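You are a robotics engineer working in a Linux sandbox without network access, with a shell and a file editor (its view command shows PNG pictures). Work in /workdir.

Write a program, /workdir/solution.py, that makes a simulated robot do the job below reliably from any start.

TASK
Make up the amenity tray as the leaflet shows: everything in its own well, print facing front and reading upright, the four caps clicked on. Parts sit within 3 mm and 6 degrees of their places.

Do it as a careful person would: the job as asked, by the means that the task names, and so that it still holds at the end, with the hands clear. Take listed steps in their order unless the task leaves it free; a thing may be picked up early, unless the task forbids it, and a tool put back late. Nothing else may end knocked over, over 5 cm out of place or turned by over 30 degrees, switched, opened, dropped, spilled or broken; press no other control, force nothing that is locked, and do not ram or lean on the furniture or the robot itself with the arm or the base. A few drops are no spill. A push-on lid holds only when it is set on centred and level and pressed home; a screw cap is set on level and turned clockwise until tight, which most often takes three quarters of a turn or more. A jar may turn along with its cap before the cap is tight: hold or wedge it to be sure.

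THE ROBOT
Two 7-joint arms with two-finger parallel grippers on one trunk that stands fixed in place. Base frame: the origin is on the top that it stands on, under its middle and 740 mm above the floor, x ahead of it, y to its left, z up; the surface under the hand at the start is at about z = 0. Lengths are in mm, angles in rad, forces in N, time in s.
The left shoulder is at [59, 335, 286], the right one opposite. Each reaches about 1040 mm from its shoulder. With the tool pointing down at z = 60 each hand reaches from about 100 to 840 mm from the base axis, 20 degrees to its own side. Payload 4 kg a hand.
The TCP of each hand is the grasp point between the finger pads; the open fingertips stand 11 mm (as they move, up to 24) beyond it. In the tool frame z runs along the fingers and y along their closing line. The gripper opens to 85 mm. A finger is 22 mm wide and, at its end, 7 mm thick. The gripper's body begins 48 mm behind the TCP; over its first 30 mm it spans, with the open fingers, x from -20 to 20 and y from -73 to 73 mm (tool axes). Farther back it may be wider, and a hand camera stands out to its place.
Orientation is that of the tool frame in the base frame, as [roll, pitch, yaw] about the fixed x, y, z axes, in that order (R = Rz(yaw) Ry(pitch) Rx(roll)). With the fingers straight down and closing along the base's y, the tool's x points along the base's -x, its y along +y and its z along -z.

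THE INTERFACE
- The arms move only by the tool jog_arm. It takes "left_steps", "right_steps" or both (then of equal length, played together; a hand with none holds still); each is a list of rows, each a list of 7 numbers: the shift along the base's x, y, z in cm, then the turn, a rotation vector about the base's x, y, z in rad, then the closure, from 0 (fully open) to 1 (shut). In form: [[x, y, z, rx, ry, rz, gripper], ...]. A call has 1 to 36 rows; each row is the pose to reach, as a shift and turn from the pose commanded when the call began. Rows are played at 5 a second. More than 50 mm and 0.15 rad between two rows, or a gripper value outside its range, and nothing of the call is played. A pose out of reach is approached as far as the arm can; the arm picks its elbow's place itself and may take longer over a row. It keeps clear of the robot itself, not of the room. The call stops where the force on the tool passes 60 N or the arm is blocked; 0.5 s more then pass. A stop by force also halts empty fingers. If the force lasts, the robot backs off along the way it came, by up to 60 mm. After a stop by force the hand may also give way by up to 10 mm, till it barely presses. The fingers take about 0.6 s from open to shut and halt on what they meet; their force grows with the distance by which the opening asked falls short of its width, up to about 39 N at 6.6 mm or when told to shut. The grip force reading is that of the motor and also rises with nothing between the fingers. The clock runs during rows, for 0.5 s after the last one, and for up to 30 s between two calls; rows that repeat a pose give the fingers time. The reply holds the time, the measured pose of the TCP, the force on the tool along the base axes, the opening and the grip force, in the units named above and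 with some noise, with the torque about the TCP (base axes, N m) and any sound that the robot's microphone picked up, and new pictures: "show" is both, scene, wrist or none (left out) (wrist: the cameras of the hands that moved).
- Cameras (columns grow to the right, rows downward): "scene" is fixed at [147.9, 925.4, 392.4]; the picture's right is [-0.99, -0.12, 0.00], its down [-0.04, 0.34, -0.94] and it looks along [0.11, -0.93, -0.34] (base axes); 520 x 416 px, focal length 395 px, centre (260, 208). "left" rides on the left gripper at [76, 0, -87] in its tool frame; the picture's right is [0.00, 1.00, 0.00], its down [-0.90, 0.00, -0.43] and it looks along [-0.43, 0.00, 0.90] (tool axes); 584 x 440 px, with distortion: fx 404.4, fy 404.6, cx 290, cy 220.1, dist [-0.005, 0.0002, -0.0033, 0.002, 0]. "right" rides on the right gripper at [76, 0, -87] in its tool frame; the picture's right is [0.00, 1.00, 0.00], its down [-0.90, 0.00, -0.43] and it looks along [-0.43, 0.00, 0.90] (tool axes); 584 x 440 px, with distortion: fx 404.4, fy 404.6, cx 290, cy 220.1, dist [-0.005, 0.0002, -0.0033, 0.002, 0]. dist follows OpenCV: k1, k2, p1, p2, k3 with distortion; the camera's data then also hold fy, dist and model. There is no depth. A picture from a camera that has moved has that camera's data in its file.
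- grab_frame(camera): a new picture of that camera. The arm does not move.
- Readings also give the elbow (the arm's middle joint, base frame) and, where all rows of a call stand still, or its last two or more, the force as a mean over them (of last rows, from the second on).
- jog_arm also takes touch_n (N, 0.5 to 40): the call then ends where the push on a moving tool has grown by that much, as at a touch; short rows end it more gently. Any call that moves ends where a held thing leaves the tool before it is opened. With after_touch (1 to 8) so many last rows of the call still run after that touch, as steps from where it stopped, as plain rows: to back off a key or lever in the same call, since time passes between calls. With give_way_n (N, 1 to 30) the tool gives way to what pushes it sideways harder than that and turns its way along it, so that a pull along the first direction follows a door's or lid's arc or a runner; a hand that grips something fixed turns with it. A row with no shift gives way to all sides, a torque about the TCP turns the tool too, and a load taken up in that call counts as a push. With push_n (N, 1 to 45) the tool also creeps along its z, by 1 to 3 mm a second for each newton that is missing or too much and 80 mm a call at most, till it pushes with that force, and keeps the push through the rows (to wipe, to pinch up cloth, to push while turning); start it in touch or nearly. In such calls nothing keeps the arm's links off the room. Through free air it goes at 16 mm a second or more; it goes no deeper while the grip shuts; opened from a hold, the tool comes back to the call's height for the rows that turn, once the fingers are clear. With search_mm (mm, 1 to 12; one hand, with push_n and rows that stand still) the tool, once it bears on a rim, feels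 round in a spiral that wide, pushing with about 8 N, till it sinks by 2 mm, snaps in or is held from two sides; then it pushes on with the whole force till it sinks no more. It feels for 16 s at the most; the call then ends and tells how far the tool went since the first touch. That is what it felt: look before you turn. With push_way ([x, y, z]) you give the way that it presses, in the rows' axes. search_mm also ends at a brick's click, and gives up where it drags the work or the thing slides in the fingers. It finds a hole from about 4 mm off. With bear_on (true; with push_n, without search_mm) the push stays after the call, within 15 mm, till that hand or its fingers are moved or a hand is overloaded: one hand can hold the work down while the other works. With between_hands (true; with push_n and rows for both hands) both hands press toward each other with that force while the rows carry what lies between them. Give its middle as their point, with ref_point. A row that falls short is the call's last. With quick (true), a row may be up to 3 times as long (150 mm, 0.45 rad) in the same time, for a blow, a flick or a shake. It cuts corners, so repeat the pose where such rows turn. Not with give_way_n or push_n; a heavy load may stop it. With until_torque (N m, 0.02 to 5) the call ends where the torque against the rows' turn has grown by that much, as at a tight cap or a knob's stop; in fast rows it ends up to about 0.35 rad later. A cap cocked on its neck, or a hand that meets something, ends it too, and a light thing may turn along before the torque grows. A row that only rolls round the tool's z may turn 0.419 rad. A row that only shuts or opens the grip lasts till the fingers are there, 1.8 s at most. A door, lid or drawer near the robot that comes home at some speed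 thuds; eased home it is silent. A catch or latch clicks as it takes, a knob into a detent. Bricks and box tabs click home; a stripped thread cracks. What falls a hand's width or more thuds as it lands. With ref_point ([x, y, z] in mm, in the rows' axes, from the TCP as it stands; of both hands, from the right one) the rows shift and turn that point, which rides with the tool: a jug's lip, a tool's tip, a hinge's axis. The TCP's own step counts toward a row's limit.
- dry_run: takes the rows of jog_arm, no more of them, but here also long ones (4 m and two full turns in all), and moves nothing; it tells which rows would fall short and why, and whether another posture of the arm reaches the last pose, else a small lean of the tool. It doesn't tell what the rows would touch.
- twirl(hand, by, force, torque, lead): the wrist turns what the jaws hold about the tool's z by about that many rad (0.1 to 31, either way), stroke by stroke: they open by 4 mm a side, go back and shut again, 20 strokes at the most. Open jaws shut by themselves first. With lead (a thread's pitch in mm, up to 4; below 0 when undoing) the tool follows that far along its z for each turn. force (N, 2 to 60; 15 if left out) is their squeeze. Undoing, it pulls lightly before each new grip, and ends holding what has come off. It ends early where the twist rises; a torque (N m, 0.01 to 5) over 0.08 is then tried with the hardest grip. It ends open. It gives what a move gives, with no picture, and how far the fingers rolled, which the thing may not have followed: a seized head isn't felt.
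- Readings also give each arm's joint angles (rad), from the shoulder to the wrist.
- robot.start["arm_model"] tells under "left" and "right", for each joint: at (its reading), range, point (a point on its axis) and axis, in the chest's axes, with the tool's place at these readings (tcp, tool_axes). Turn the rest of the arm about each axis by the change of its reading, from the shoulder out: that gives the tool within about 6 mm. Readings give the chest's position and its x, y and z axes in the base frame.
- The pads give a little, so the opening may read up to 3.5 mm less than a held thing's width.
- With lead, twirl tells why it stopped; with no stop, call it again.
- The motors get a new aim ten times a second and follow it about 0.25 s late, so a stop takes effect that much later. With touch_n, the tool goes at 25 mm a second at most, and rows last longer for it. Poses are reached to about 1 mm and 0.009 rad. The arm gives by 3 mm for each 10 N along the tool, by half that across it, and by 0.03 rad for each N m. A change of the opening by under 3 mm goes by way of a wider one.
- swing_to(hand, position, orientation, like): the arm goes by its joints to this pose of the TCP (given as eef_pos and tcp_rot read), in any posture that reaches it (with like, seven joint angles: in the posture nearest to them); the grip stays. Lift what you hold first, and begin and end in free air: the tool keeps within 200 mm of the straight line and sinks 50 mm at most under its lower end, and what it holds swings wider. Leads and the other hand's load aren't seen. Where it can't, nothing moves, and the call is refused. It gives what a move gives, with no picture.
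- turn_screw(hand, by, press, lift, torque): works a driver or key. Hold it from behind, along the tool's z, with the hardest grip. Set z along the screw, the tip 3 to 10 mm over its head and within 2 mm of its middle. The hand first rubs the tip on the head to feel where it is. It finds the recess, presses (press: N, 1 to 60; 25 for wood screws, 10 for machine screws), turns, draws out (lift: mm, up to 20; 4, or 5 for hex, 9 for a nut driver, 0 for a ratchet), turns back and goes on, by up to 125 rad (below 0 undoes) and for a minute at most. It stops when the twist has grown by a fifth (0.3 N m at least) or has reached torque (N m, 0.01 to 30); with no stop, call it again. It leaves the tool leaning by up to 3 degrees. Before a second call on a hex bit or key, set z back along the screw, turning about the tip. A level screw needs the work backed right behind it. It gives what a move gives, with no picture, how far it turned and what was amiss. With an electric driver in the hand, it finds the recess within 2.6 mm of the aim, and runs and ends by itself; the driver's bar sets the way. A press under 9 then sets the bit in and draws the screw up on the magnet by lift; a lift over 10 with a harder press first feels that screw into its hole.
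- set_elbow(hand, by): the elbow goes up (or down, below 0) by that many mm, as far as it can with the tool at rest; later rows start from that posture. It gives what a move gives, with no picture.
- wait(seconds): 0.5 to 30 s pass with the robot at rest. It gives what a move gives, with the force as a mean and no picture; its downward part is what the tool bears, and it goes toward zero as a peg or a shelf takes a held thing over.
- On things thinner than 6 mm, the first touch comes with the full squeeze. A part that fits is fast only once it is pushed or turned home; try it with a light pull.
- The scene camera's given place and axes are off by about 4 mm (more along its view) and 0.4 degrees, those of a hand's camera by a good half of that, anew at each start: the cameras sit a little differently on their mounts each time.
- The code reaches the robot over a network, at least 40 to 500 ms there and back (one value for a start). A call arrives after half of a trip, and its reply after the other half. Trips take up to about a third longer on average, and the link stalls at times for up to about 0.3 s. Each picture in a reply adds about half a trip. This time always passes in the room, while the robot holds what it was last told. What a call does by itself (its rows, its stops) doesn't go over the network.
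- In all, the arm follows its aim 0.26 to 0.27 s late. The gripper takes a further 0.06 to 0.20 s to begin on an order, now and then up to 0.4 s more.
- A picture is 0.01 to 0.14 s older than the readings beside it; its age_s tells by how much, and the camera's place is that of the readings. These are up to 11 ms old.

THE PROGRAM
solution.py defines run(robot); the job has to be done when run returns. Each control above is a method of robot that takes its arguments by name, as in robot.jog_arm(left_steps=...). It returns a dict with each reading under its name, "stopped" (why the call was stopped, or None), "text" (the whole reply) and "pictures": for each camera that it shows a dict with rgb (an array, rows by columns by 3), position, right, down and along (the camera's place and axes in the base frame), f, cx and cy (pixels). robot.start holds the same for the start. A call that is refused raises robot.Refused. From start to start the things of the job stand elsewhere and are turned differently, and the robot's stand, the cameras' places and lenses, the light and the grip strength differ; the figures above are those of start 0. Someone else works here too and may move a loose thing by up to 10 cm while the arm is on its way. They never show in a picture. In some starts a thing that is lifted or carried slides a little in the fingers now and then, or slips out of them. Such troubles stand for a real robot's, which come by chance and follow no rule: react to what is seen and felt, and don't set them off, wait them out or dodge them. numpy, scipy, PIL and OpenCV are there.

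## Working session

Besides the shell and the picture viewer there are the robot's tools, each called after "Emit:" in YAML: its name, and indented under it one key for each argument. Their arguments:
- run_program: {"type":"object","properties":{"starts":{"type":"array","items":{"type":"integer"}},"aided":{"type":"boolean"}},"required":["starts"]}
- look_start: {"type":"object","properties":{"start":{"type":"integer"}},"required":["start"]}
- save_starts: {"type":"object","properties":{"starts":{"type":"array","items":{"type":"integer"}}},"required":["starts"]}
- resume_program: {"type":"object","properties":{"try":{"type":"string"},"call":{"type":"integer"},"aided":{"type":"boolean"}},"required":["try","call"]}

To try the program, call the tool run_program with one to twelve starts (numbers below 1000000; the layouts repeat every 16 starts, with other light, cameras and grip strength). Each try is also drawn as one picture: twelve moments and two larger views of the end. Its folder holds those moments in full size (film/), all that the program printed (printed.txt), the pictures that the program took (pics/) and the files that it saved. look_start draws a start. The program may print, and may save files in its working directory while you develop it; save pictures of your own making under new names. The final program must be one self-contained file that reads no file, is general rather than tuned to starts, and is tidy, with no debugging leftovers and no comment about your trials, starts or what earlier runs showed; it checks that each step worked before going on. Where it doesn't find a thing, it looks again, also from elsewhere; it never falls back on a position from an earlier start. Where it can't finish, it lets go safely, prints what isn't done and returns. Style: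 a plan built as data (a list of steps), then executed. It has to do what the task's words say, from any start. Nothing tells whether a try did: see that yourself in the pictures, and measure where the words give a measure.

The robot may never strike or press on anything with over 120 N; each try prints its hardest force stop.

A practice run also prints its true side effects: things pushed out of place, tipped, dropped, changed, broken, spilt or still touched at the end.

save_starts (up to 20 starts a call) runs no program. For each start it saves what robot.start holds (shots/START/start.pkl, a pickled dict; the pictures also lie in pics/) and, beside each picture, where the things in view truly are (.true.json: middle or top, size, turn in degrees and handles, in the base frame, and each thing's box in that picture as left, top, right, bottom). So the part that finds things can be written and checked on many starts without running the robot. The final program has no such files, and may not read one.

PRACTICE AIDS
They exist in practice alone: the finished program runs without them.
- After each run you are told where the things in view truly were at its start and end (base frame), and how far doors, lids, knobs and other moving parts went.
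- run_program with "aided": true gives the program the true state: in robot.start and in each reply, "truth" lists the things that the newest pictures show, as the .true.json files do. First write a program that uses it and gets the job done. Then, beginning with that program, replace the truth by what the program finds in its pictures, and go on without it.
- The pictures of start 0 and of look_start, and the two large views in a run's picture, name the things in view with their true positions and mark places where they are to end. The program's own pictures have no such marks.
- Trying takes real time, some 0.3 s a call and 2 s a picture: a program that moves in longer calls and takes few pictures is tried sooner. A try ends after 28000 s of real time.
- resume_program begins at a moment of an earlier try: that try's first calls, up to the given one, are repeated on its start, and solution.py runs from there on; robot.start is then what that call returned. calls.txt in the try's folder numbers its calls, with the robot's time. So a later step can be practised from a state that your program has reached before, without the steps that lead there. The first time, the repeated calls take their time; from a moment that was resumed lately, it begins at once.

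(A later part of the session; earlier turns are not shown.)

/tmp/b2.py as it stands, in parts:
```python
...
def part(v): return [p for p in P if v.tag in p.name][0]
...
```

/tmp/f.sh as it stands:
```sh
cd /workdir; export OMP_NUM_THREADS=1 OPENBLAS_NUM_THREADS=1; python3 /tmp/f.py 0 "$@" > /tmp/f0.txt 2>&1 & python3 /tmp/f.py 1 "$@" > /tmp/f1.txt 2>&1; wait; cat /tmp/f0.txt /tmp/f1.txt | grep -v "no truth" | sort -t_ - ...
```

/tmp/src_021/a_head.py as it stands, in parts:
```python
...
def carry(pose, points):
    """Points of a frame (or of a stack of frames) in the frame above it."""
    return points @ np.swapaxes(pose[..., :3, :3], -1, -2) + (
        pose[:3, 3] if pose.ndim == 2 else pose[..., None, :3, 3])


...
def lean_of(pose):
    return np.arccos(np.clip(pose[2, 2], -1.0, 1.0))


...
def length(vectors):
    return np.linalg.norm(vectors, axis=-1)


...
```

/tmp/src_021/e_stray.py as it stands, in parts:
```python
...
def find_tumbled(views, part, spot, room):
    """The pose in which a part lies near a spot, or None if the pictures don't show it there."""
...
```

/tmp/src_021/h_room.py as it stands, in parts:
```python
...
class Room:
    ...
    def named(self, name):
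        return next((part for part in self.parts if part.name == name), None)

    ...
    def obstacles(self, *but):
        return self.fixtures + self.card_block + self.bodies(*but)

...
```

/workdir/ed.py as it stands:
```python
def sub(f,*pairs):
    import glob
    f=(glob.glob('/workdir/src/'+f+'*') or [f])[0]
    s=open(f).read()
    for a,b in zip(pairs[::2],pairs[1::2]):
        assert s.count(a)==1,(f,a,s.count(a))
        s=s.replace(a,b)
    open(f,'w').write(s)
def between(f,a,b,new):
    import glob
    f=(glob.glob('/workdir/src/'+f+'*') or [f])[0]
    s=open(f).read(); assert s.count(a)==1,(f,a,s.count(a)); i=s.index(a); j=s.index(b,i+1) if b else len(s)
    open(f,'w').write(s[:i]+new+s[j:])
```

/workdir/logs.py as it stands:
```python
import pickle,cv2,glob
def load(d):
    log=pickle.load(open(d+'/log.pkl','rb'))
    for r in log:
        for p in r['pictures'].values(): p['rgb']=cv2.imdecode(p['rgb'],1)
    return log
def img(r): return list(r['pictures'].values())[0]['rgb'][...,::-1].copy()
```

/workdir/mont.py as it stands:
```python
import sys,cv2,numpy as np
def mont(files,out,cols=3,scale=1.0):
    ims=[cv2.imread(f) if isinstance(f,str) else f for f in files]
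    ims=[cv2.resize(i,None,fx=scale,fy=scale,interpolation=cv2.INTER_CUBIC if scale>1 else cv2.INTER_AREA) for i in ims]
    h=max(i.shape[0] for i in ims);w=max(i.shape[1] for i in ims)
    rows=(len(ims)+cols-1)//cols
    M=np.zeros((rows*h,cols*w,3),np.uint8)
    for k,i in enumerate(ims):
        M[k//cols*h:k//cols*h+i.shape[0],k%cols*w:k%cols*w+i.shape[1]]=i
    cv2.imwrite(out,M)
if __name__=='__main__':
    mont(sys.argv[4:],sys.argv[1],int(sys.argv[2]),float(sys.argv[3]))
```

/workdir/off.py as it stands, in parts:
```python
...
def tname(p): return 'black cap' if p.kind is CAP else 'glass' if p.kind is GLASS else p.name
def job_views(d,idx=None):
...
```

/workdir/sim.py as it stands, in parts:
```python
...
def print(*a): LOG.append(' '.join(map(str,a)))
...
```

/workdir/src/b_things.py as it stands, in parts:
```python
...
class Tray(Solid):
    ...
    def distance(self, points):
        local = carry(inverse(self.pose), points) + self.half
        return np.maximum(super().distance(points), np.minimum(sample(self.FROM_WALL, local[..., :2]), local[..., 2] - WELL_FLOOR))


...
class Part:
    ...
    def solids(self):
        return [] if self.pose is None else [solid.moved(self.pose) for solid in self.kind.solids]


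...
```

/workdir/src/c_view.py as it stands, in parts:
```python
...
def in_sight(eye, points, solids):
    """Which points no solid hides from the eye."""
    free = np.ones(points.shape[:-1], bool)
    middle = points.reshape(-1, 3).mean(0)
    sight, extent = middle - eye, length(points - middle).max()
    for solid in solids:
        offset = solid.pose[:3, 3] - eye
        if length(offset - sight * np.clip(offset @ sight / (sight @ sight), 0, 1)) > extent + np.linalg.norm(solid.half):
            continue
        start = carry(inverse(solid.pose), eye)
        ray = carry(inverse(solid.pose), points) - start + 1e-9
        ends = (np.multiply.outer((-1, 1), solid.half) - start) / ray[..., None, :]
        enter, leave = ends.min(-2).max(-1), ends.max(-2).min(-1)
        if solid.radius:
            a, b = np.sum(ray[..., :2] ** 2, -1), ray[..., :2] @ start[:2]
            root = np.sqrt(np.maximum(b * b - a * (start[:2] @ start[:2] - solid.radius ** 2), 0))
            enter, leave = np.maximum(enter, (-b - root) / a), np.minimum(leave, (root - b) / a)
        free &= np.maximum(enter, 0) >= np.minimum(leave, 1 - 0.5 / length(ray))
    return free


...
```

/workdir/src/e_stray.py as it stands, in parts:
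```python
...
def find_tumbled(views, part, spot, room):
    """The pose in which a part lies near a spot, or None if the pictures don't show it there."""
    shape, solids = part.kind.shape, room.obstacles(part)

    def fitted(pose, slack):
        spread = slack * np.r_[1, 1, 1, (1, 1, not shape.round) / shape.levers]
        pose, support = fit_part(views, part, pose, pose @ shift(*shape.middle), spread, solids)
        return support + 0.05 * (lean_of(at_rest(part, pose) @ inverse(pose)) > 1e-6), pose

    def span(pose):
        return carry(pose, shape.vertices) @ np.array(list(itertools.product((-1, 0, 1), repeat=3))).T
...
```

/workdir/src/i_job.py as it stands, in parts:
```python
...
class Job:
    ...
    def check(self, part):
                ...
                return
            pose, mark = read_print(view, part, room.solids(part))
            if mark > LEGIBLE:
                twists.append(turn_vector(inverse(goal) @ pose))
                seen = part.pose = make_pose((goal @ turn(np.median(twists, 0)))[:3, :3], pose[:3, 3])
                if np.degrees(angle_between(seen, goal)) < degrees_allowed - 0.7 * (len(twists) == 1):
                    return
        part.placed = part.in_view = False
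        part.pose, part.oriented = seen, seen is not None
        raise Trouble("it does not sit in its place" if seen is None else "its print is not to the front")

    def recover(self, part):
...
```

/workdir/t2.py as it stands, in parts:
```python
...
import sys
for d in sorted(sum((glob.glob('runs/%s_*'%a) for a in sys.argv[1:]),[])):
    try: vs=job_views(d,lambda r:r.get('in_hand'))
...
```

Emit:
run_program:
  starts: [0,1,2,5]
  aided: true

```text
start 0: the program ran to its end; ended at 1062 s after 546 calls; force stops 0; side effects: none; picture: runs/022_start0/film.png
truly, at the start (base frame, mm): amenity tray middle [342.0, -40.0, 9.0], turned -81.0 degrees; little shampoo bottle middle [516.0, 311.0, 36.0], turned 110.0 degrees; little conditioner bottle middle [355.0, 256.0, 36.0], turned 151.0 degrees; little bath gel bottle middle [442.0, 363.0, 36.0], turned 28.0 degrees; little body lotion bottle middle [508.0, 148.0, 36.0], turned -101.0 degrees; tooth glass middle [578.0, -282.0, 43.0], turned -180.0 degrees; tooth glass middle [572.0, -421.0, 43.0], turned 164.0 degrees; blue dental kit middle [592.0, 320.0, 13.0], turned 107.0 degrees; white dental kit middle [177.0, 371.0, 13.0], turned 93.0 degrees; shower cap box middle [109.0, -541.0, 28.0], turned 54.0 degrees; cotton pads box middle [228.0, -495.0, 28.0], turned -149.0 degrees; china soap dish middle [199.0, -318.0, 13.0], turned -56.0 degrees; yellow soap middle [355.0, -397.0, 11.0], turned -141.0 degrees; welcome card middle [504.0, -189.0, 38.0], turned -87.0 degrees; little black cap middle [242.0, 275.0, 8.0], turned 89.0 degrees; little black cap middle [430.0, 227.0, 8.0], turned 87.0 degrees
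truly, at the end (base frame, mm): amenity tray middle [341.0, -41.0, 9.0], turned -81.0 degrees; little shampoo bottle middle [372.0, 137.0, 42.0], turned -80.0 degrees; little conditioner bottle middle [379.0, 90.0, 42.0], turned -82.0 degrees; little bath gel bottle middle [387.0, 44.0, 42.0], turned -81.0 degrees; little body lotion bottle middle [394.0, -1.0, 42.0], turned -80.0 degrees; tooth glass middle [578.0, -282.0, 43.0], turned -180.0 degrees; tooth glass middle [572.0, -421.0, 43.0], turned 164.0 degrees; blue dental kit middle [592.0, 320.0, 13.0], turned 107.0 degrees; white dental kit middle [177.0, 371.0, 13.0], turned 93.0 degrees; shower cap box middle [109.0, -541.0, 28.0], turned 54.0 degrees; cotton pads box middle [228.0, -495.0, 28.0], turned -149.0 degrees; china soap dish middle [199.0, -318.0, 13.0], turned -56.0 degrees; yellow soap middle [355.0, -397.0, 11.0], turned -141.0 degrees; welcome card middle [504.0, -189.0, 38.0], turned -87.0 degrees; little black cap middle [394.0, -1.0, 75.0], turned -63.0 degrees; little black cap middle [372.0, 137.0, 75.0], turned 112.0 degrees

start 1: the program ran to its end; ended at 1097 s after 477 calls; force stops 0; side effects: none; picture: runs/022_start1/film.png
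truly, at the start (base frame, mm): amenity tray middle [343.0, -43.0, 9.0], turned -98.0 degrees; little shampoo bottle middle [415.0, 265.0, 36.0], turned -12.0 degrees; little conditioner bottle middle [214.0, 328.0, 36.0], turned 60.0 degrees; little bath gel bottle middle [159.0, 37.0, 36.0], turned 80.0 degrees; little body lotion bottle middle [502.0, 160.0, 36.0], turned -95.0 degrees; tooth glass middle [600.0, -426.0, 43.0], turned 69.0 degrees; tooth glass middle [339.0, -561.0, 43.0], turned -2.0 degrees; blue dental kit middle [361.0, 491.0, 13.0], turned -165.0 degrees; white dental kit middle [539.0, 340.0, 13.0], turned 95.0 degrees; shower cap box middle [520.0, -421.0, 28.0], turned 3.0 degrees; cotton pads box middle [444.0, -366.0, 28.0], turned -109.0 degrees; china soap dish middle [161.0, -241.0, 13.0], turned 107.0 degrees; yellow soap middle [341.0, -405.0, 11.0], turned -152.0 degrees; welcome card middle [495.0, -150.0, 38.0], turned -90.0 degrees; little black cap middle [258.0, 213.0, 8.0], turned 88.0 degrees; little black cap middle [465.0, 298.0, 8.0], turned 116.0 degrees
truly, at the end (base frame, mm): amenity tray middle [343.0, -43.0, 9.0], turned -98.0 degrees; little shampoo bottle middle [424.0, 117.0, 42.0], turned -98.0 degrees; little conditioner bottle middle [417.0, 71.0, 42.0], turned -97.0 degrees; little bath gel bottle middle [410.0, 26.0, 42.0], turned -97.0 degrees; little body lotion bottle middle [405.0, -20.0, 42.0], turned -98.0 degrees; tooth glass middle [600.0, -426.0, 43.0], turned 69.0 degrees; tooth glass middle [339.0, -561.0, 43.0], turned -2.0 degrees; blue dental kit middle [361.0, 491.0, 13.0], turned -165.0 degrees; white dental kit middle [539.0, 340.0, 13.0], turned 95.0 degrees; shower cap box middle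 [520.0, -421.0, 28.0], turned 3.0 degrees; cotton pads box middle [444.0, -366.0, 28.0], turned -109.0 degrees; china soap dish middle [161.0, -241.0, 13.0], turned 107.0 degrees; yellow soap middle [341.0, -405.0, 11.0], turned -152.0 degrees; welcome card middle [495.0, -150.0, 38.0], turned -90.0 degrees; little black cap middle [405.0, -20.0, 75.0], turned 81.0 degrees; little black cap middle [417.0, 71.0, 75.0], turned 124.0 degrees

start 2: the program ran to its end; ended at 1665 s after 686 calls; force stops 0; side effects: none; picture: runs/022_start2/film.png
truly, at the start (base frame, mm): amenity tray middle [320.0, -100.0, 9.0], turned -90.0 degrees; little shampoo bottle middle [304.0, 151.0, 36.0], turned 33.0 degrees; little conditioner bottle middle [479.0, -14.0, 36.0], turned -87.0 degrees; little bath gel bottle middle [413.0, 140.0, 36.0], turned -105.0 degrees; little body lotion bottle middle [162.0, -57.0, 36.0], turned 64.0 degrees; tooth glass middle [532.0, -442.0, 43.0], turned -173.0 degrees; tooth glass middle [109.0, -420.0, 43.0], turned 178.0 degrees; blue dental kit middle [576.0, 182.0, 13.0], turned -161.0 degrees; white dental kit middle [581.0, 358.0, 13.0], turned 152.0 degrees; shower cap box middle [361.0, -376.0, 28.0], turned 124.0 degrees; cotton pads box middle [360.0, -499.0, 28.0], turned -84.0 degrees; china soap dish middle [274.0, -386.0, 13.0], turned -29.0 degrees; yellow soap middle [439.0, -394.0, 11.0], turned 91.0 degrees; welcome card middle [483.0, -176.0, 38.0], turned -99.0 degrees; little black cap middle [244.0, 162.0, 8.0], turned -35.0 degrees; little black cap middle [280.0, 297.0, 8.0], turned 111.0 degrees
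truly, at the end (base frame, mm): amenity tray middle [315.0, -99.0, 9.0], turned -89.0 degrees; little shampoo bottle middle [371.0, 72.0, 42.0], turned -90.0 degrees; little conditioner bottle middle [371.0, 27.0, 42.0], turned -91.0 degrees; little bath gel bottle middle [371.0, -20.0, 42.0], turned -92.0 degrees; little body lotion bottle middle [371.0, -65.0, 42.0], turned -88.0 degrees; tooth glass middle [532.0, -442.0, 43.0], turned -173.0 degrees; tooth glass middle [109.0, -420.0, 43.0], turned 178.0 degrees; blue dental kit middle [576.0, 182.0, 13.0], turned -161.0 degrees; white dental kit middle [581.0, 358.0, 13.0], turned 152.0 degrees; shower cap box middle [361.0, -376.0, 28.0], turned 124.0 degrees; cotton pads box middle [360.0, -499.0, 28.0], turned -84.0 degrees; china soap dish middle [274.0, -386.0, 13.0], turned -29.0 degrees; yellow soap middle [439.0, -394.0, 11.0], turned 91.0 degrees; welcome card middle [483.0, -176.0, 38.0], turned -99.0 degrees; little black cap middle [371.0, -65.0, 75.0], turned -33.0 degrees; little black cap middle [371.0, 27.0, 75.0], turned 6.0 degrees

start 5: the program ran to its end; ended at 863 s after 376 calls; force stops 0; side effects: none; picture: runs/022_start5/film.png
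truly, at the start (base frame, mm): amenity tray middle [320.0, -50.0, 9.0], turned -90.0 degrees; little shampoo bottle middle [670.0, 281.0, 36.0], turned -58.0 degrees; little conditioner bottle middle [188.0, 423.0, 36.0], turned -130.0 degrees; little bath gel bottle middle [420.0, 397.0, 36.0], turned 79.0 degrees; little body lotion bottle middle [181.0, 32.0, 36.0], turned 61.0 degrees; tooth glass middle [461.0, -414.0, 43.0], turned 86.0 degrees; tooth glass middle [544.0, -274.0, 43.0], turned -164.0 degrees; blue dental kit middle [555.0, 371.0, 13.0], turned -107.0 degrees; white dental kit middle [387.0, 246.0, 13.0], turned -133.0 degrees; shower cap box middle [140.0, -418.0, 28.0], turned -107.0 degrees; cotton pads box middle [179.0, -302.0, 28.0], turned -50.0 degrees; china soap dish middle [285.0, -347.0, 13.0], turned -4.0 degrees; yellow soap middle [344.0, -572.0, 11.0], turned -86.0 degrees; welcome card middle [498.0, -163.0, 38.0], turned -100.0 degrees; little black cap middle [259.0, 336.0, 8.0], turned 54.0 degrees; little black cap middle [345.0, 351.0, 8.0], turned 95.0 degrees
truly, at the end (base frame, mm): amenity tray middle [320.0, -50.0, 9.0], turned -90.0 degrees; little shampoo bottle middle [378.0, 120.0, 42.0], turned -92.0 degrees; little conditioner bottle middle [379.0, 74.0, 42.0], turned -88.0 degrees; little bath gel bottle middle [377.0, 29.0, 42.0], turned -90.0 degrees; little body lotion bottle middle [379.0, -18.0, 42.0], turned -91.0 degrees; tooth glass middle [461.0, -414.0, 43.0], turned 86.0 degrees; tooth glass middle [544.0, -274.0, 43.0], turned -164.0 degrees; blue dental kit middle [555.0, 371.0, 13.0], turned -107.0 degrees; white dental kit middle [387.0, 246.0, 13.0], turned -133.0 degrees; shower cap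 box middle [140.0, -418.0, 28.0], turned -107.0 degrees; cotton pads box middle [179.0, -302.0, 28.0], turned -50.0 degrees; china soap dish middle [285.0, -347.0, 13.0], turned -4.0 degrees; yellow soap middle [344.0, -572.0, 11.0], turned -86.0 degrees; welcome card middle [498.0, -163.0, 38.0], turned -100.0 degrees; little black cap middle [377.0, 29.0, 75.0], turned -36.0 degrees; little black cap middle [378.0, 120.0, 75.0], turned -58.0 degrees
```

```bash
cd /workdir && cat pr.sh tr.sh; for s in 0 1 2 5; do echo == $s; grep PRINT runs/022_start$s/trace.txt | cut -c1-130; done
```

```text
#!/bin/bash
# pr.sh 012 : troubles of a batch
for d in /workdir/runs/$1_*; do b=$(basename $d); echo "## $b"; /workdir/tr.sh $b | grep -E "PRINT|CRASH" | grep -v "made up" | sed 's/PRINT //' | cut -c1-140 | uniq -c -f2 | sed 's/^ *1 //; s/^ *//' | head -${2:-14}; done
#!/bin/bash
# tr.sh dir [from [to]] : compact trace
awk -v a=${2:-0} -v b=${3:-99999} '$1>=a && $1<=b' /workdir/runs/$1/trace.txt | sed 's/  */ /g; s/the force on the tool changed by as much as w/touch/; s/array//g; s/\[ /[/g; s/ \]/]/g; s/ ,/,/g; s/-0\. /0 /g; s/ 0\. / 0 /g; s/ 0\. / 0 /g' | cut -c1-200
== 0
 249  62 PRINT cap of the body lotion: stopped in row 16 (left hand): the held thing left the tool; the commanded pose is now the 
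 286  72 PRINT conditioner: DEV redo
 313  75 PRINT conditioner: it has left the fingers
 382  95 PRINT conditioner: its print is not to the front
 422 106 PRINT bath gel: DEV redo
 440 109 PRINT bath gel: it has left the fingers
 506 124 PRINT bath gel: its print is not to the front
 546 135 PRINT Not done: welcome card, left glass, right glass, blue dental kit, white dental kit, soap dish, yellow soap, shower 
== 1
 252  62 PRINT shampoo: DEV redo
 269  65 PRINT shampoo: it has left the fingers
 313  79 PRINT shampoo: its print is not to the front
 347  91 PRINT bath gel: DEV redo
 367  94 PRINT bath gel: it has left the fingers
 423 106 PRINT bath gel: it does not go in
 477 120 PRINT Not done: welcome card, left glass, right glass, blue dental kit, white dental kit, soap dish, yellow soap, shower 
== 2
 248  64 PRINT bath gel: DEV redo
 265  67 PRINT bath gel: it has left the fingers
 324  82 PRINT bath gel: its print is not to the front
 365  95 PRINT bath gel: its print is not to the front
 430 110 PRINT bath gel: its print is not to the front
 485 123 PRINT body lotion: DEV redo
 500 126 PRINT body lotion: it has left the fingers
 565 143 PRINT body lotion: its print is not to the front
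 613 157 PRINT body lotion: its print is not to the front
 651 169 PRINT body lotion: its print is not to the front
 686 179 PRINT Not done: welcome card, left glass, right glass, blue dental kit, white dental kit, soap dish, yellow soap, shower 
== 5
 235  62 PRINT shampoo: DEV redo
 250  65 PRINT shampoo: it has left the fingers
 291  79 PRINT shampoo: its print is not to the front
 320  89 PRINT bath gel: DEV redo
 335  92 PRINT bath gel: it has left the fingers
 376 104 PRINT Not done: welcome card, left glass, right glass, blue dental kit, white dental kit, soap dish, yellow soap, shower 
```

```bash
cd /workdir && ./tr.sh 022_start2 290 486 | cut -c1-170
```

```text
 292 76 load [0.48 -0.42 -4.35 -0.12 -0.37 -0.] sup 0.49 w 29.60 TRUE-EST [-0.3 -0.4 -7.4] yaw 21.4 tilt 1
 292 76 tray [0.17 0.23 0.1] 0.92
 299 76 move {'push_n': 6, 'touch_n': 2.5} [0.1 -0.12 7.85 0.2 0.02 0.03] w 29.60 touch 
 300 76 move {'push_n': 3, 'search_mm': 3} [-0.74 -1.15 7.76 0.94 -1.04 2.04] w 29.60 
 303 77 load [0.6 -0.05 0.18 -0.14 -0.61 0.] sup 0.53 w 29.60 TRUE-EST [0.4 0.3 -7.9] yaw 21.0 tilt 0
 303 77 tray [-0.59 -0.73 0.11] 0.92
 307 77 move {'push_n': 6, 'touch_n': 2.5} [0.04 0.1 8.02 0.04 0.07 -0.19] w 29.60 touch 
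 308 77 move {'push_n': 3, 'search_mm': 4} [0.36 -1.33 8.35 1.39 -0.97 2.21] w 29.60 
 311 78 load [0.62 -0.03 -0.21 -0.16 -0.65 0.] sup 0.56 w 29.60 TRUE-EST [0.4 0.3 -8.] yaw 20.6 tilt 1
 311 78 tray [-0.32 -0.54 0.1] 0.96
 313 78 move {'push_n': 6, 'touch_n': 2.5} [0.26 0.2 10.21 -0.06 -0.36 0.12] w 29.60 touch 
 314 78 move {'push_n': 3, 'search_mm': 5} [1.32 -1.38 8.01 0.55 -0.34 1.71] w 29.60 
 318 79 check
 320 80 tray [-0.36 -0.35 0.04] 0.93
 320 80 sight1.0 [375.87 -21.03 6. 0 0 -89.7] moved [0.46 -0.26 0.] mark 1.40 sup 0.98 TRUE-EST [0.1 0 0.] yaw 20.7 tilt 0
 320 80 print [0. 0 21.5] 0.83 TRUE-EST [0.1 0 0.] yaw -0.8 tilt 0
 322 81 tray [-0.04 -0.03 -0.03] 0.92
 322 81 sight1.0 [375.97 -20.89 6. 0 0 -89.72] moved [0.33 -0.15 0.] mark 1.36 sup 0.95 TRUE-EST [0. -0.1 0.] yaw 20.7 tilt 0
 322 81 print [0. 0 19.5] 0.83 TRUE-EST [0. -0.1 0.] yaw 1.2 tilt 0
 324 82 tray [0.03 0.15 0.04] 0.90
 324 82 sight1.0 [375.87 -21.06 6. 0 0 -89.69] moved [0.51 -0.36 0.] mark 1.40 sup 0.98 TRUE-EST [0.1 0.1 0.] yaw 20.7 tilt 0
 324 82 print [0. 0 21.] 0.83 TRUE-EST [0.1 0.1 0.] yaw -0.3 tilt 0
 324 82 PRINT bath gel: its print is not to the front
 326 83 sight3.0 [375.44 -20.92 6. 0 0 -68.69] moved [-0.29 -0.35 0.] mark 1.24 sup 0.87 TRUE-EST [0.6 -0.1 0.] yaw -0.3 tilt 0
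 326 83 sight3.0 [375.24 -20.92 6. 0 0 -68.69] moved [-0.08 -0.18 0.] mark 1.24 sup 0.87 TRUE-EST [0.8 -0.1 0.] yaw -0.3 tilt 0
 328 84 sight3.0 [375.9 -21.09 6. 0 0 -68.69] moved [0.4 0.55 0.] mark 1.31 sup 0.92 TRUE-EST [0.1 0.1 0.] yaw -0.3 tilt 0
 330 85 sight3.0 [375.85 -21.79 6. 0 0 -68.69] moved [0.63 -0.3 0.] mark 1.25 sup 0.87 TRUE-EST [0.2 0.8 0.] yaw -0.3 tilt 0
 332 86 sight3.0 [375.63 -22.15 6. 0 0 -68.69] moved [0.26 -0.34 0.] mark 1.28 sup 0.89 TRUE-EST [0.4 1.2 0.] yaw -0.3 tilt 0
 332 86 tumbled 3 [375. -21. 42.] sup 0.78 (([376., -21., 18., 0., -0., -30.]), np.float64(18.0)) TRUE-EST [0.4 0.1 -12.] yaw -39.3 tilt 0
 335 87 sight3.0 [373.07 -25.09 18. 0 0 -29.75] moved [-0.27 -4.71 0.] mark 0.91 sup 0.64 TRUE-EST [2.9 4.1 -12.] yaw -39.3 tilt 0
 335 87 print [0 0 -32.] 0.63 TRUE-EST [2.9 4.1 -12.] yaw -7.3 tilt 0
 337 88 sight3.0 [370.77 -23.48 18. 0 0 -61.75] moved [-2.5 -1.27 0.] mark 0.97 sup 0.68 TRUE-EST [5.2 2.5 -12.] yaw -7.3 tilt 0
 337 88 print [0 0 -3.] 0.60 TRUE-EST [5.2 2.5 -12.] yaw -4.3 tilt 0
 337 88 hold ('right', 30, ([371., -23., 72., 0., 0., -65.]), ([376., -21., 60., 0., 0., -90.]))
 340 88 UNWIND [-0.126, 0.202, 0.826, 1.625, -0.147, 1.377, 2.211] [-0.764, 0.173, 0.023, 1.592, 0.0, 1.377, 2.028] None
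 342 89 sight3.0 [373.98 -21.16 18. 0 0 -64.75] moved [-0.73 3.9 0.] mark 0.96 sup 0.67 TRUE-EST [2. 0.2 -12.] yaw -4.3 tilt 0
 346 90 sight1.5 moved [0.01 0.27 0.] mark 0.00 sup 0.50 TRUE-EST [1.8 0 -12.] yaw -4.3 tilt 0
 350 91 load [-0.5 -0.18 -3.44 0.01 0.4 -0.] sup 0.53 w 30.10 TRUE-EST [0.9 -1.2 -8.7] yaw -4.1 tilt 2
 350 91 tray [-0.97 -3.27 -1.19] 0.39
 354 91 move {'push_n': 6, 'touch_n': 2.5} [-0.19 0.21 19.96 0.1 0 -0.17] w 30.10 
 355 91 move {'push_n': 3, 'search_mm': 3} [-1.69 -1.78 8.87 -0.2 1.09 -0.4] w 30.10 it sank and bears again, or is held from two 
 359 92 check
 361 93 tray [-0.58 -2.43 0.26] 0.91
 361 93 sight1.0 [374.41 -20.65 6. 0 0 -89.68] moved [-0.12 0.09 0.] mark 1.36 sup 0.96 TRUE-EST [2.6 -0.4 0.] yaw -5.3 tilt 0
 361 93 print [0. 0 -5.5] 0.84 TRUE-EST [2.6 -0.4 0.] yaw 0.2 tilt 0
 363 94 tray [-0.15 0.3 -0.01] 0.89
 363 94 sight1.0 [374.51 -20.53 6. 0 0 -89.68] moved [-0.1 -0.11 0.] mark 1.18 sup 0.82 TRUE-EST [2.5 -0.5 0.] yaw -5.3 tilt 0
 363 94 print [0. 0 -6.] 0.84 TRUE-EST [2.5 -0.5 0.] yaw 0.7 tilt 0
 365 95 tray [-0.13 0.15 -0.] 0.92
 365 95 sight1.0 [374.86 -20.61 6. 0 0 -89.68] moved [0.12 0.09 0.] mark 1.31 sup 0.92 TRUE-EST [2.1 -0.4 0.] yaw -5.3 tilt 0
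 365 95 print [0. 0 -6.5] 0.82 TRUE-EST [2.1 -0.4 0.] yaw 1.2 tilt 0
 365 95 PRINT bath gel: its print is not to the front
 367 96 sight3.0 [375.31 -20.5 6. 0 0 -95.68] moved [-0.16 0.44 0.] mark 1.43 sup 1.00 TRUE-EST [1.7 -0.5 0.] yaw 0.7 tilt 0
 367 96 sight3.0 [375.43 -20.49 6. 0 0 -95.68] moved [-0.02 0.12 0.] mark 1.43 sup 1.00 TRUE-EST [1.6 -0.5 0.] yaw 0.7 tilt 0
 369 97 sight3.0 [375.44 -20.48 6. 0 0 -95.68] moved [-0.01 0.01 0.] mark 1.22 sup 0.85 TRUE-EST [1.6 -0.5 0.] yaw 0.7 tilt 0
 372 98 sight3.0 [375.33 -18.6 6. 0 0 -95.68] moved [-1.86 -0.3 0.] mark 1.17 sup 0.82 TRUE-EST [1.7 -2.4 0.] yaw 0.7 tilt 0
 374 99 sight3.0 [375.51 -20.06 6. 0 0 -95.68] moved [1.44 0.33 0.] mark 1.43 sup 1.00 TRUE-EST [1.5 -0.9 0.] yaw 0.7 tilt 0
 374 99 tumbled 3 [375. -20. 42.] sup 0.75 (([376., -20., 18., 0., -0., -61.]), np.float64(18.0)) TRUE-EST [1.2 -0.8 -12.] yaw -34.2 tilt 0
 376 100 sight3.0 [370.43 -22.47 18. 0 0 -60.76] moved [-0.6 -5.8 0.] mark 1.02 sup 0.71 TRUE-EST [6.6 1.5 -12.] yaw -34.2 tilt 0
 376 100 print [0. 0 -27.] 0.57 TRUE-EST [6.6 1.5 -12.] yaw -7.2 tilt 0
 378 101 sight3.0 [369.98 -20.57 18. 0 0 -87.76] moved [-1.91 -0.37 0.] mark 0.98 sup 0.68 TRUE-EST [7. -0.4 -12.] yaw -7.2 tilt 0
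 378 101 print [0 0 4.] 0.63 TRUE-EST [7. -0.4 -12.] yaw -11.2 tilt 0
 378 101 hold ('right', 30, ([370., -21., 72., 0., -0., -69.]), ([375., -20., 60., 0., 0., -75.]))
 380 102 sight3.0 [375.24 -20.72 18. 0 0 -83.76] moved [0.72 5.21 0.] mark 1.03 sup 0.72 TRUE-EST [1.8 -0.3 -12.] yaw -11.2 tilt 0
 387 103 sight1.5 moved [-0.14 -0.28 0.] mark 0.00 sup 0.47 TRUE-EST [2.1 -0.4 -12.] yaw -11.2 tilt 0
 391 104 load [-1.53 -0.71 -4.5 -0.5 1.8 -0.] sup 0.54 w 30.10 TRUE-EST [1.2 -0.7 -6.7] yaw -11.4 tilt 2
 391 104 tray [0.31 -0.05 0.02] 0.91
 395 104 move {'push_n': 6, 'touch_n': 2.5} [-0.57 -0.7 7.49 -0.33 0.36 0.02] w 30.10 touch 
 396 104 move {'push_n': 3, 'search_mm': 3} [-1.44 1.24 7.13 -1.61 -0.6 1.69] w 30.10 
 399 105 load [-1.22 -0.76 0.79 -0.47 1.6 -0.01] sup 0.54 w 30.10 TRUE-EST [1.1 -1.3 -7.9] yaw -12.4 tilt 1
 399 105 tray [0.01 0.29 -0.] 0.93
 411 105 move {'push_n': 6, 'touch_n': 2.5} [0.11 0.19 7.59 -0.27 -0.04 -0.05] w 29.70 touch 
 412 105 move {'push_n': 3, 'search_mm': 4} [-1.06 -1.07 7.73 0.57 -1.47 2.15] w 29.70 
 415 106 load [-0.68 -0.54 -0.15 -0.29 0.93 -0.] sup 0.70 w 29.70 TRUE-EST [1.6 -1. -7.] yaw -13.7 tilt 1
 415 106 tray [0.05 -0.11 -0.01] 0.94
 419 106 move {'push_n': 6, 'touch_n': 2.5} [-1.31 -0.11 16.25 -0.03 0.09 -0.03] w 29.70 touch 
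 420 106 move {'push_n': 3, 'search_mm': 5} [1.85 -1.04 7.63 0.73 -1.96 2.28] w 29.70 the arm fell short 
 424 107 check
 426 108 tray [-0.15 -0.49 0.04] 0.91
 426 108 sight1.0 [374.16 -20.11 6. 0 0 -89.64] moved [-0.57 -0.19 0.] mark 1.14 sup 0.80 TRUE-EST [0.8 0.1 0.] yaw -15.4 tilt 0
 426 108 print [0. 0 -15.5] 0.84 TRUE-EST [0.8 0.1 0.] yaw 0.1 tilt 0
 428 109 tray [0.07 -0.13 -0.05] 0.90
 428 109 sight1.0 [374.02 -20.14 6. 0 0 -89.69] moved [-0.65 -0.26 0.] mark 1.26 sup 0.88 TRUE-EST [1. 0.1 0.] yaw -15.3 tilt 0
 428 109 print [0. 0 -16.] 0.84 TRUE-EST [1. 0.1 0.] yaw 0.7 tilt 0
 430 110 tray [0. 0.05 0.01] 0.92
 430 110 sight1.0 [374.3 -20.26 6. 0 0 -89.68] moved [-0.53 -0.02 0.] mark 1.35 sup 0.94 TRUE-EST [0.7 0.3 0.] yaw -15.3 tilt 0
 430 110 print [0. 0 -14.5] 0.83 TRUE-EST [0.7 0.3 0.] yaw -0.8 tilt 0
 430 110 PRINT bath gel: its print is not to the front
 432 111 sight3.0 [374.08 -20.04 6. 0 0 -105.18] moved [-0.15 -0.27 0.] mark 0.99 sup 0.70 TRUE-EST [0.9 0 0.] yaw 0.2 tilt 0
 432 111 sight3.0 [373.99 -20.04 6. 0 0 -105.18] moved [0.02 -0.09 0.] mark 0.99 sup 0.70 TRUE-EST [1. 0 0.] yaw 0.2 tilt 0
 434 112 sight3.0 [373.69 -20.2 6. 0 0 -105.18] moved [0.24 -0.25 0.] mark 1.20 sup 0.84 TRUE-EST [1.3 0.2 0.] yaw 0.2 tilt 0
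 437 113 sight3.0 [373.69 -18.9 6. 0 0 -105.18] moved [-1.26 -0.33 0.] mark 1.18 sup 0.83 TRUE-EST [1.3 -1.1 0.] yaw 0.2 tilt 0
 439 114 sight3.0 [374.15 -19.74 6. 0 0 -105.18] moved [0.69 0.66 0.] mark 1.21 sup 0.85 TRUE-EST [0.8 -0.3 0.] yaw 0.2 tilt 0
 439 114 tumbled 3 [374. -20. 42.] sup 0.81 (([374., -20., 18., 0., -0., -68.]), np.float64(18.0)) TRUE-EST [0.7 -0.1 -12.] yaw -37.3 tilt 0
 441 115 sight3.0 [368.71 -21.62 18. 0 0 -67.7] moved [-0.55 -5.77 0.] mark 1.02 sup 0.71 TRUE-EST [6.3 1.6 -12.] yaw -37.3 tilt 0
 441 115 print [0 0 -29.5] 0.62 TRUE-EST [6.3 1.6 -12.] yaw -7.8 tilt 0
 443 116 sight3.0 [367.89 -19.23 18. 0 0 -97.2] moved [-2.27 -1.12 0.] mark 0.89 sup 0.62 TRUE-EST [7.1 -0.8 -12.] yaw -7.8 tilt 0
 443 116 print [0 0 -3.5] 0.63 TRUE-EST [7.1 -0.8 -12.] yaw -4.3 tilt 0
 443 116 hold ('right', 30, ([368., -19., 72., 0., -0., -86.]), ([374., -21., 60., 0., 0., -75.]))
 445 117 sight3.0 [373.37 -19.48 18. 0 0 -100.7] moved [-0.77 5.44 0.] mark 1.02 sup 0.72 TRUE-EST [1.6 -0.5 -12.] yaw -4.3 tilt 0
 451 118 sight1.5 moved [1.32 0.67 0.] mark 0.00 sup 0.51 TRUE-EST [1.2 0.9 -12.] yaw -4.3 tilt 0
 455 119 load [-1.57 -0.79 -4.61 -0.52 1.88 0.] sup 0.53 w 29.90 TRUE-EST [0.3 -1.6 -6.8] yaw -4.0 tilt 1
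 455 119 tray [0.01 0.42 0.] 0.90
 461 119 move {'push_n': 6, 'touch_n': 2.5} [-1.3 -0.52 15.06 -0.13 0.56 -0.42] w 29.90 touch 
 462 119 move {'push_n': 3, 'search_mm': 3} [-1.79 0.13 7.08 0 -0.83 0.55] w 29.90 the arm fell short 
 465 120 load [-2.02 -0.71 0.57 -0.67 2.43 0.01] sup 0.71 w 29.90 TRUE-EST [1.5 -1.8 -8.4] yaw -3.4 tilt 1
 465 120 tray [-0.02 0.07 0.05] 0.94
 471 120 move {'push_n': 6, 'touch_n': 2.5} [-0.53 0.47 7.81 0.01 0.18 -0.17] w 29.90 touch 
 472 120 move {'push_n': 3, 'search_mm': 4} [0.41 -0.41 8.14 1.4 -0.98 1.13] w 29.90 
 475 121 load [-0.99 -0.86 -3.49 -0.37 1.19 0.] sup 0.46 w 29.90 TRUE-EST [1.7 -0.9 -4.1] yaw -2.3 tilt 3
 475 121 tray [0.36 -1.13 0.17] 0.92
 478 121 move {'push_n': 6, 'touch_n': 2.5} [-0.17 0.34 4.41 0.08 0.18 -0.2] w 29.90 touch 
 479 121 move {'push_n': 3, 'search_mm': 5} [0.13 -0.87 4.61 1.09 0.17 1.15] w 29.70 
 483 122 check
 485 123 tray [-0.32 -0.57 -0.06] 0.90
 485 123 sight1.0 [372.74 -20.41 6. 0 0 -89.52] moved [-0.25 -0.16 0.] mark 1.30 sup 0.91 TRUE-EST [1.3 -0.6 0.] yaw -2.5 tilt 0
 485 123 print [0. 0 -2.5] 0.84 TRUE-EST [1.3 -0.6 0.] yaw 0.0 tilt 0
 485 123 ===== body lotion t=1162.4
 485 123 PRINT body lotion: DEV redo
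 485 123 hold ('right', 30, ([373., -67., 60., 0., 0., -74.]), ([373., -67., 60., 0., 0., -75.]))
```

```bash
cd /workdir && ./tr.sh 022_start2 248 292 | cut -c1-170 | grep -v tray; ./tr.sh 022_start2 485 565 | cut -c1-170 | grep -v tray
```

```text
 248 64 sight1.0 [376.35 70.69 6. 0 0 -89.99] moved [-0.32 -0.01 0.] mark 1.40 sup 0.98 TRUE-EST [1.6 -0.7 0.] yaw -0.0 tilt 0
 248 64 print [0. 0 -0.5] 0.82 TRUE-EST [1.6 -0.7 0.] yaw 0.5 tilt 0
 248 64 ===== conditioner t=540.1
 248 64 check
 248 64 sight1.0 [376.56 25.1 6. 0 0 -89.99] moved [-0.73 0.18 0.] mark 1.43 sup 1.00 TRUE-EST [1.4 -0.1 0.] yaw -1.0 tilt 0
 248 64 print [0. 0 -1.] 0.85 TRUE-EST [1.4 -0.1 0.] yaw -0.0 tilt 0
 248 64 ===== bath gel t=540.1
 248 64 PRINT bath gel: DEV redo
 248 64 hold ('right', 30, ([376., -22., 60., 0., 0., -74.]), ([376., -22., 60., 0., 0., -75.]))
 250 65 sight3.0 [375.79 -22.12 6. 0 0 -89.49] moved [0.05 -0.02 0.] mark 1.26 sup 0.88 TRUE-EST [1.2 0.1 0.] yaw -0.5 tilt 0
 253 66 sight1.5 moved [0.18 0.17 0.] mark 0.00 sup 0.89 TRUE-EST [1. 0.3 0.] yaw -0.5 tilt 0
 257 67 load [0.61 -0.37 0.35 0.14 -0.66 -0.] sup 0.58 w 29.50 TRUE-EST [0.1 0.1 -0.3] yaw 0.1 tilt 0
 265 67 move {'push_n': 6, 'touch_n': 2.5} [-0.62 0.35 48.53 0.23 0.25 0.01] w 18.60 DEV DROP row 5 of 12 
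 265 67 PRINT bath gel: it has left the fingers
 277 72 tumbled 3 [384. -22. 18.] sup 0.66 (([377., -22., 18., 0., -0., -119.]), np.float64(18.0)) TRUE-EST [0.6 0.3 -12.] yaw 33.8 tilt 0
 279 73 sight3.0 [375. -21.13 18. 0 0 -118.79] moved [0.13 -2.68 0.] mark 0.78 sup 0.54 TRUE-EST [3. -0.9 -12.] yaw 33.8 tilt 0
 279 73 print [0. 0 12.] 0.61 TRUE-EST [3. -0.9 -12.] yaw 21.8 tilt 0
 279 73 hold ('left', 30, ([375., -21., 72., -0., -0., 58.]), ([377., -22., 60., 0., 0., 75.]))
 283 74 sight3.0 [378.41 -21.99 18. 0 0 -106.79] moved [-0.16 3.51 0.] mark 0.97 sup 0.68 TRUE-EST [-0.4 0 -12.] yaw 21.8 tilt 0
 288 75 sight1.5 moved [0.61 -0.28 0.] mark 0.00 sup 0.55 TRUE-EST [0. 0.5 -12.] yaw 21.8 tilt 0
 292 76 load [0.48 -0.42 -4.35 -0.12 -0.37 -0.] sup 0.49 w 29.60 TRUE-EST [-0.3 -0.4 -7.4] yaw 21.4 tilt 1
 485 123 sight1.0 [372.74 -20.41 6. 0 0 -89.52] moved [-0.25 -0.16 0.] mark 1.30 sup 0.91 TRUE-EST [1.3 -0.6 0.] yaw -2.5 tilt 0
 485 123 print [0. 0 -2.5] 0.84 TRUE-EST [1.3 -0.6 0.] yaw 0.0 tilt 0
 485 123 ===== body lotion t=1162.4
 485 123 PRINT body lotion: DEV redo
 485 123 hold ('right', 30, ([373., -67., 60., 0., 0., -74.]), ([373., -67., 60., 0., 0., -75.]))
 487 124 sight3.0 [372.64 -66.67 6. 0 0 -89.02] moved [-0.58 -0.23 0.] mark 1.39 sup 0.98 TRUE-EST [1.4 -0.3 0.] yaw 0.0 tilt 0
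 491 125 sight1.5 moved [-0.05 0.26 0.] mark 0.00 sup 0.84 TRUE-EST [1.1 -0.4 0.] yaw 0.0 tilt 0
 495 126 load [0.55 -0.43 0.2 0.11 -0.54 -0.] sup 0.57 w 29.60 TRUE-EST [0.2 -0.1 -0.9] yaw 0.7 tilt 1
 499 126 move {'push_n': 6, 'touch_n': 2.5} [-1.04 0.65 47.7 0.29 0.04 0.34] w 20.60 DEV DROP row 4 of 12 
 500 126 move {'push_n': 3, 'search_mm': 3} [0.57 2.37 48.2 -0.11 -0.06 -0.91] w 18.50 
 500 126 PRINT body lotion: it has left the fingers
 512 131 tumbled 3 [380. -67. 18.] sup 0.75 (([374., -67., 18., 0., 0., 170.]), np.float64(18.0)) TRUE-EST [1.5 -0.3 -12.] yaw 101.8 tilt 0
 514 132 sight3.0 [373.76 -64.45 18. 0 0 170.17] moved [0.15 -2.21 0.] mark 1.19 sup 0.83 TRUE-EST [1.2 -2.5 -12.] yaw 101.8 tilt 0
 514 132 print [0 0 23.] 0.40 TRUE-EST [1.2 -2.5 -12.] yaw 78.8 tilt 0
 516 133 sight3.0 [372.43 -66.95 18. 0 0 -69.83] moved [1.89 -2.1 0.] mark 0.90 sup 0.63 TRUE-EST [2.6 0 -12.] yaw -18.2 tilt 0
 516 133 print [0 0 -40.] 0.64 TRUE-EST [2.6 0 -12.] yaw 21.8 tilt 0
 518 134 sight3.0 [372.36 -66.32 18. 0 0 -109.83] moved [-0.56 -0.28 0.] mark 0.92 sup 0.65 TRUE-EST [2.6 -0.7 -12.] yaw 21.8 tilt 0
 518 134 print [0. 0 11.] 0.64 TRUE-EST [2.6 -0.7 -12.] yaw 10.8 tilt 0
 518 134 hold ('left', 30, ([372., -66., 72., -0., 0., 66.]), ([374., -67., 60., 0., 0., 76.]))
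 522 135 sight3.0 [374.73 -66.4 18. 0 0 -98.83] moved [-0.29 2.35 0.] mark 1.04 sup 0.73 TRUE-EST [0.3 -0.6 -12.] yaw 10.8 tilt 0
 527 136 sight1.5 moved [0.67 0.02 0.] mark 0.00 sup 0.55 TRUE-EST [0.4 0.1 -12.] yaw 10.8 tilt 0
 531 137 load [1.31 -0.56 -4.57 -0.43 -1.49 -0.] sup 0.61 w 30.20 TRUE-EST [0.5 0.6 -7.8] yaw 11.5 tilt 0
 534 137 move {'push_n': 6, 'touch_n': 2.5} [0.51 -0.31 7.71 -0.26 -0.05 -0.11] w 30.20 touch 
 535 137 move {'push_n': 3, 'search_mm': 3} [0.26 -1.68 7.62 0.75 -1.02 0.9] w 30.20 
 538 138 load [0.82 -0.22 -0.44 -0.27 -0.97 -0.] sup 0.75 w 30.20 TRUE-EST [0.3 0.6 -7.1] yaw 11.3 tilt 2
 541 138 move {'push_n': 6, 'touch_n': 2.5} [0.96 -0.29 10.16 -0.34 -0.31 0.21] w 30.20 touch 
 542 138 move {'push_n': 3, 'search_mm': 4} [0.32 -2.42 7.57 1.01 -0.41 1.76] w 30.20 
 545 139 load [1.12 0.04 -0.17 -0.32 -1.21 0.] sup 0.72 w 30.20 TRUE-EST [-0.1 1.1 -6.9] yaw 11.6 tilt 1
 554 139 move {'push_n': 6, 'touch_n': 2.5} [-0.58 0.18 18.28 -0.11 -0.18 0.09] w 30.20 touch 
 555 139 move {'push_n': 3, 'search_mm': 5} [1.62 0.25 7.28 -0.11 -0.18 0.09] w 30.20 it sank and bears again, or is held from two 
 559 140 check
 561 141 sight1.0 [372.4 -65.19 6. 0 0 -89.18] moved [-0.6 0.09 0.] mark 1.33 sup 0.93 TRUE-EST [0.6 0.2 0.] yaw 12.2 tilt 0
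 561 141 print [0. 0 11.5] 0.82 TRUE-EST [0.6 0.2 0.] yaw 0.7 tilt 0
 563 142 sight1.0 [372.49 -65.16 6. 0 0 -89.17] moved [-0.55 0.1 0.] mark 1.43 sup 1.00 TRUE-EST [0.5 0.2 0.] yaw 12.2 tilt 0
 563 142 print [0. 0 12.] 0.82 TRUE-EST [0.5 0.2 0.] yaw 0.2 tilt 0
 565 143 sight1.0 [372.36 -64.77 6. 0 0 -89.18] moved [-0.71 0.11 0.] mark 1.32 sup 0.92 TRUE-EST [0.6 -0.2 0.] yaw 12.2 tilt 0
 565 143 print [0. 0 11.5] 0.81 TRUE-EST [0.6 -0.2 0.] yaw 0.7 tilt 0
 565 143 PRINT body lotion: its print is not to the front
```

```bash
cd /workdir && (time bash /tmp/f.sh) 2>&1 | sort | uniq -c | cut -c1-150; python - <<'E'
from ed import *
sub('c_view',"""        free &= np.maximum(enter, 0) >= np.minimum(leave, 1 - 0.5 / length(ray))
""","""        into_well = isinstance(solid, Tray) and solid.distance(eye + (points - eye) * enter[..., None]) > 1.5
        free &= into_well | (np.maximum(enter, 0) >= np.minimum(leave, 1 - 0.5 / length(ray)))
""")
sub('e_stray',"shape, solids = part.kind.shape, room.obstacles(part)","shape, solids = part.kind.shape, room.solids(part)")
sub('i_job',"""        part.pose, part.oriented = seen, seen is not None
""","""        part.pose, part.oriented = seen, seen is not None
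        part.has_fallen &= seen is None or lean_of(seen) > 0.3
""")
E
bash /tmp/f.sh 2>&1 | sort | uniq -c | cut -c1-150
cat > /tmp/tb.py <<'E'
import sys,re; sys.path.insert(0,'/workdir')
from off import *
for d in sorted(sum([glob.glob('runs/%s_*'%a) for a in sys.argv[2:]],[]))[int(sys.argv[1])::2]:
    L=[(int(l.split()[1]),int(l.split()[3]),np.array(re.findall(r'-?\d+',l.split('[')[1].split(']')[0]),float),l) for l in open(d+'/trace.txt') if ' tumbled ' in l]
    if not L: continue
    V=job_views(d,[i-k for i,n,_,_ in L for k in range(n)])
    for i,n,s,l in L:
        vs=[V[i-k] for k in range(n)][::-1]; room=vs[-1].room; p=room.named(vs[-1].tag); P=find_tumbled(vs,p,s,room)
        old=l.split('TRUE-EST')[-1].strip() if 'False' not in l else 'None'
        if P is None: new='None'
        else:
            m=carry(P,p.kind.shape.middle); ts=[t for v in vs for t in v.truth if tname(p) in t['name']]
            t=min(ts,key=lambda t:length(m-t['centre'])) if ts else None; new='%s tilt %.0f'%((t['centre']-m).round(1),np.degrees(lean_of(P))) if t else '?'
        print(d[5:],i,p.name,'|',re.sub(' +',' ',old),'|',re.sub(' +',' ',new),flush=True)
E
export OMP_NUM_THREADS=1; (python /tmp/tb.py 0 020 021 022 > /tmp/a0.txt & python /tmp/tb.py 1 020 021 022 > /tmp/a1.txt; wait); sort /tmp/a0.txt /tmp/a1.txt
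```

```text
      1 
      1 14_bluedentalkit n4 1 d 6 m 0.00 sup 0.00 err [-0.2 0.6 1. ] tilt 0/ 90 foot 18.0 7s
      1 drops/9_bluedentalkit NONE
     37 ok
      1 real	2m11.216s
      1 sys	0m4.390s
      1 user	4m10.261s
      1 14_bluedentalkit n4 1 d 6 m 0.00 sup 0.00 err [-0.4 0.5 1. ] tilt 180/ 90 foot 18.0 8s
      1 drops/9_bluedentalkit NONE
     37 ok
020_start49 110 cotton pads box | [-0.2 -1.2 -0. ] yaw 21.2 tilt 0 | [-0.2 -1.2 -0. ] tilt 180
020_start50 77 cap of the conditioner | [-0. -0.7 -0.4] yaw 179.0 tilt 90 | [-0. -0.7 -0.4] tilt 90
020_start50 89 cap of the conditioner | [ 0.5 -0.3 0.5] yaw 128.0 tilt 180 | [ 0.5 -0.3 0.5] tilt 180
020_start50 97 cap of the conditioner | [ 0.7 -0.5 -0.4] yaw 179.3 tilt 90 | [ 0.7 -0.5 -0.4] tilt 90
020_start52 128 yellow soap | [0.5 1.2 0.2] yaw 110.7 tilt 0 | [0.5 1.2 0.2] tilt 180
020_start52 29 shampoo | [ 0.2 0.3 -0. ] yaw -6.1 tilt 0 | [ 0.6 0.1 -0. ] tilt 0
020_start52 92 welcome card | [ 0.4 1. -0. ] yaw -0.1 tilt 4 | [ 0.3 1. -0. ] tilt 4
020_start53 107 blue dental kit | [-0.4 0.1 -0. ] yaw -179.9 tilt 90 | [-0.4 0.1 -0. ] tilt 90
020_start53 121 blue dental kit | [-0.7 -0.6 -0. ] yaw 0.1 tilt 90 | [-0.7 -0.6 -0. ] tilt 90
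020_start55 50 body lotion | [ 0.6 0.3 -0. ] yaw -179.9 tilt 90 | [ 0.6 0.3 -0. ] tilt 90
020_start58 94 white dental kit | [ 0.5 0.7 -0. ] yaw -179.9 tilt 0 | [ 0.5 0.7 -0. ] tilt 180
021_start62 28 shampoo | [-0.4 0.5 -0. ] yaw 0.3 tilt 90 | [-0.4 0.5 -0. ] tilt 90
021_start64 91 white dental kit | [-0.2 -1.8 -0.7] yaw -0.3 tilt 0 | [-0.3 -1. -0. ] tilt 180
021_start66 77 left glass | [ 0.8 0.4 -0. ] yaw 0.2 tilt 90 | [1.3 0.1 0. ] tilt 90
021_start66 82 left glass | [ 0.4 0.3 -1. ] yaw 0.4 tilt 90 | [ 0.6 -0.1 -1. ] tilt 90
021_start66 90 left glass | [ 0.3 0.4 -1. ] yaw 0.1 tilt 90 | [ 0.3 0.4 -1. ] tilt 90
021_start68 100 yellow soap | [-0.8 0.8 0.5] yaw 179.5 tilt 180 | [-0.8 0.8 0.5] tilt 0
021_start70 125 shower cap box | [-1.3 -0.7 -0. ] yaw -72.4 tilt 0 | [-1.3 -0.7 -0. ] tilt 180
021_start70 78 left glass | [-1.1 -0.6 0.5] yaw -113.0 tilt 0 | [-1.1 -0.6 0.5] tilt 0
021_start70 86 left glass | [-1.3 -0.5 0. ] yaw 180.0 tilt 90 | [-1.3 -0.5 0. ] tilt 90
022_start0 114 bath gel | [ -0.2 -0.4 -12. ] yaw -3.3 tilt 0 | [ -0.2 -0.4 -12. ] tilt 0
022_start0 128 bath gel | [-1.8 0.8 -0. ] yaw 40.4 tilt 0 | [-1.5 0.7 -0. ] tilt 0
022_start0 67 cap of the body lotion | [ 0.3 0.4 -0.4] yaw 178.5 tilt 90 | [ 0.3 0.4 -0.4] tilt 90
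022_start0 80 conditioner | [ 0. -0.1 -12. ] yaw -123.0 tilt 0 | [ 0.2 -0.1 -0. ] tilt 0
022_start0 99 conditioner | [-0.8 1.2 -0. ] yaw 108.9 tilt 0 | [-0.8 1.2 -0. ] tilt 0
022_start1 113 bath gel | [-0.1 -0.9 -0. ] yaw 23.7 tilt 0 | [-0.2 -0.8 -0. ] tilt 0
022_start1 70 shampoo | [ -0.4 0.3 -12. ] yaw -33.1 tilt 0 | [ -0.4 0.3 -12. ] tilt 0
022_start1 83 shampoo | [-1.1 1.2 -0. ] yaw 174.5 tilt 0 | [-1.2 1.2 -0. ] tilt 0
022_start1 99 bath gel | [ -1.3 0.1 -12. ] yaw -26.9 tilt 0 | [ -1.4 0.1 -12. ] tilt 0
022_start2 114 bath gel | [ 0.7 -0.1 -12. ] yaw -37.3 tilt 0 | [ 0.9 -0.1 -0. ] tilt 0
022_start2 131 body lotion | [ 1.5 -0.3 -12. ] yaw 101.8 tilt 0 | [ 1.4 -0.3 -12. ] tilt 0
022_start2 147 body lotion | [ -0. 0.1 -12. ] yaw 57.5 tilt 0 | [-0.2 0.1 -0. ] tilt 0
022_start2 161 body lotion | [ 0.9 -0.6 -12. ] yaw -29.9 tilt 0 | [ 0.9 -0.6 -0. ] tilt 0
022_start2 173 body lotion | [ 1.4 0.1 -0. ] yaw -19.0 tilt 0 | [ 1.5 0.1 -0. ] tilt 0
022_start2 72 bath gel | [ 0.6 0.3 -12. ] yaw 33.8 tilt 0 | [ 0.7 0.3 -12. ] tilt 0
022_start2 86 bath gel | [ 0.4 0.1 -12. ] yaw -39.3 tilt 0 | [ 0.2 0.3 -0. ] tilt 0
022_start2 99 bath gel | [ 1.2 -0.8 -12. ] yaw -34.2 tilt 0 | [ 1.6 -0.6 -0. ] tilt 0
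022_start5 70 shampoo | [ -0.8 -0.2 -12. ] yaw -37.0 tilt 0 | [-0.9 -0.2 -0. ] tilt 0
022_start5 83 shampoo | [-0.5 -0.5 -0. ] yaw 20.0 tilt 0 | [-0.3 -0.5 -0. ] tilt 0
022_start5 97 bath gel | [-1.3 -0.3 -0. ] yaw 49.0 tilt 0 | [-1.2 -0.3 -0. ] tilt 0
```

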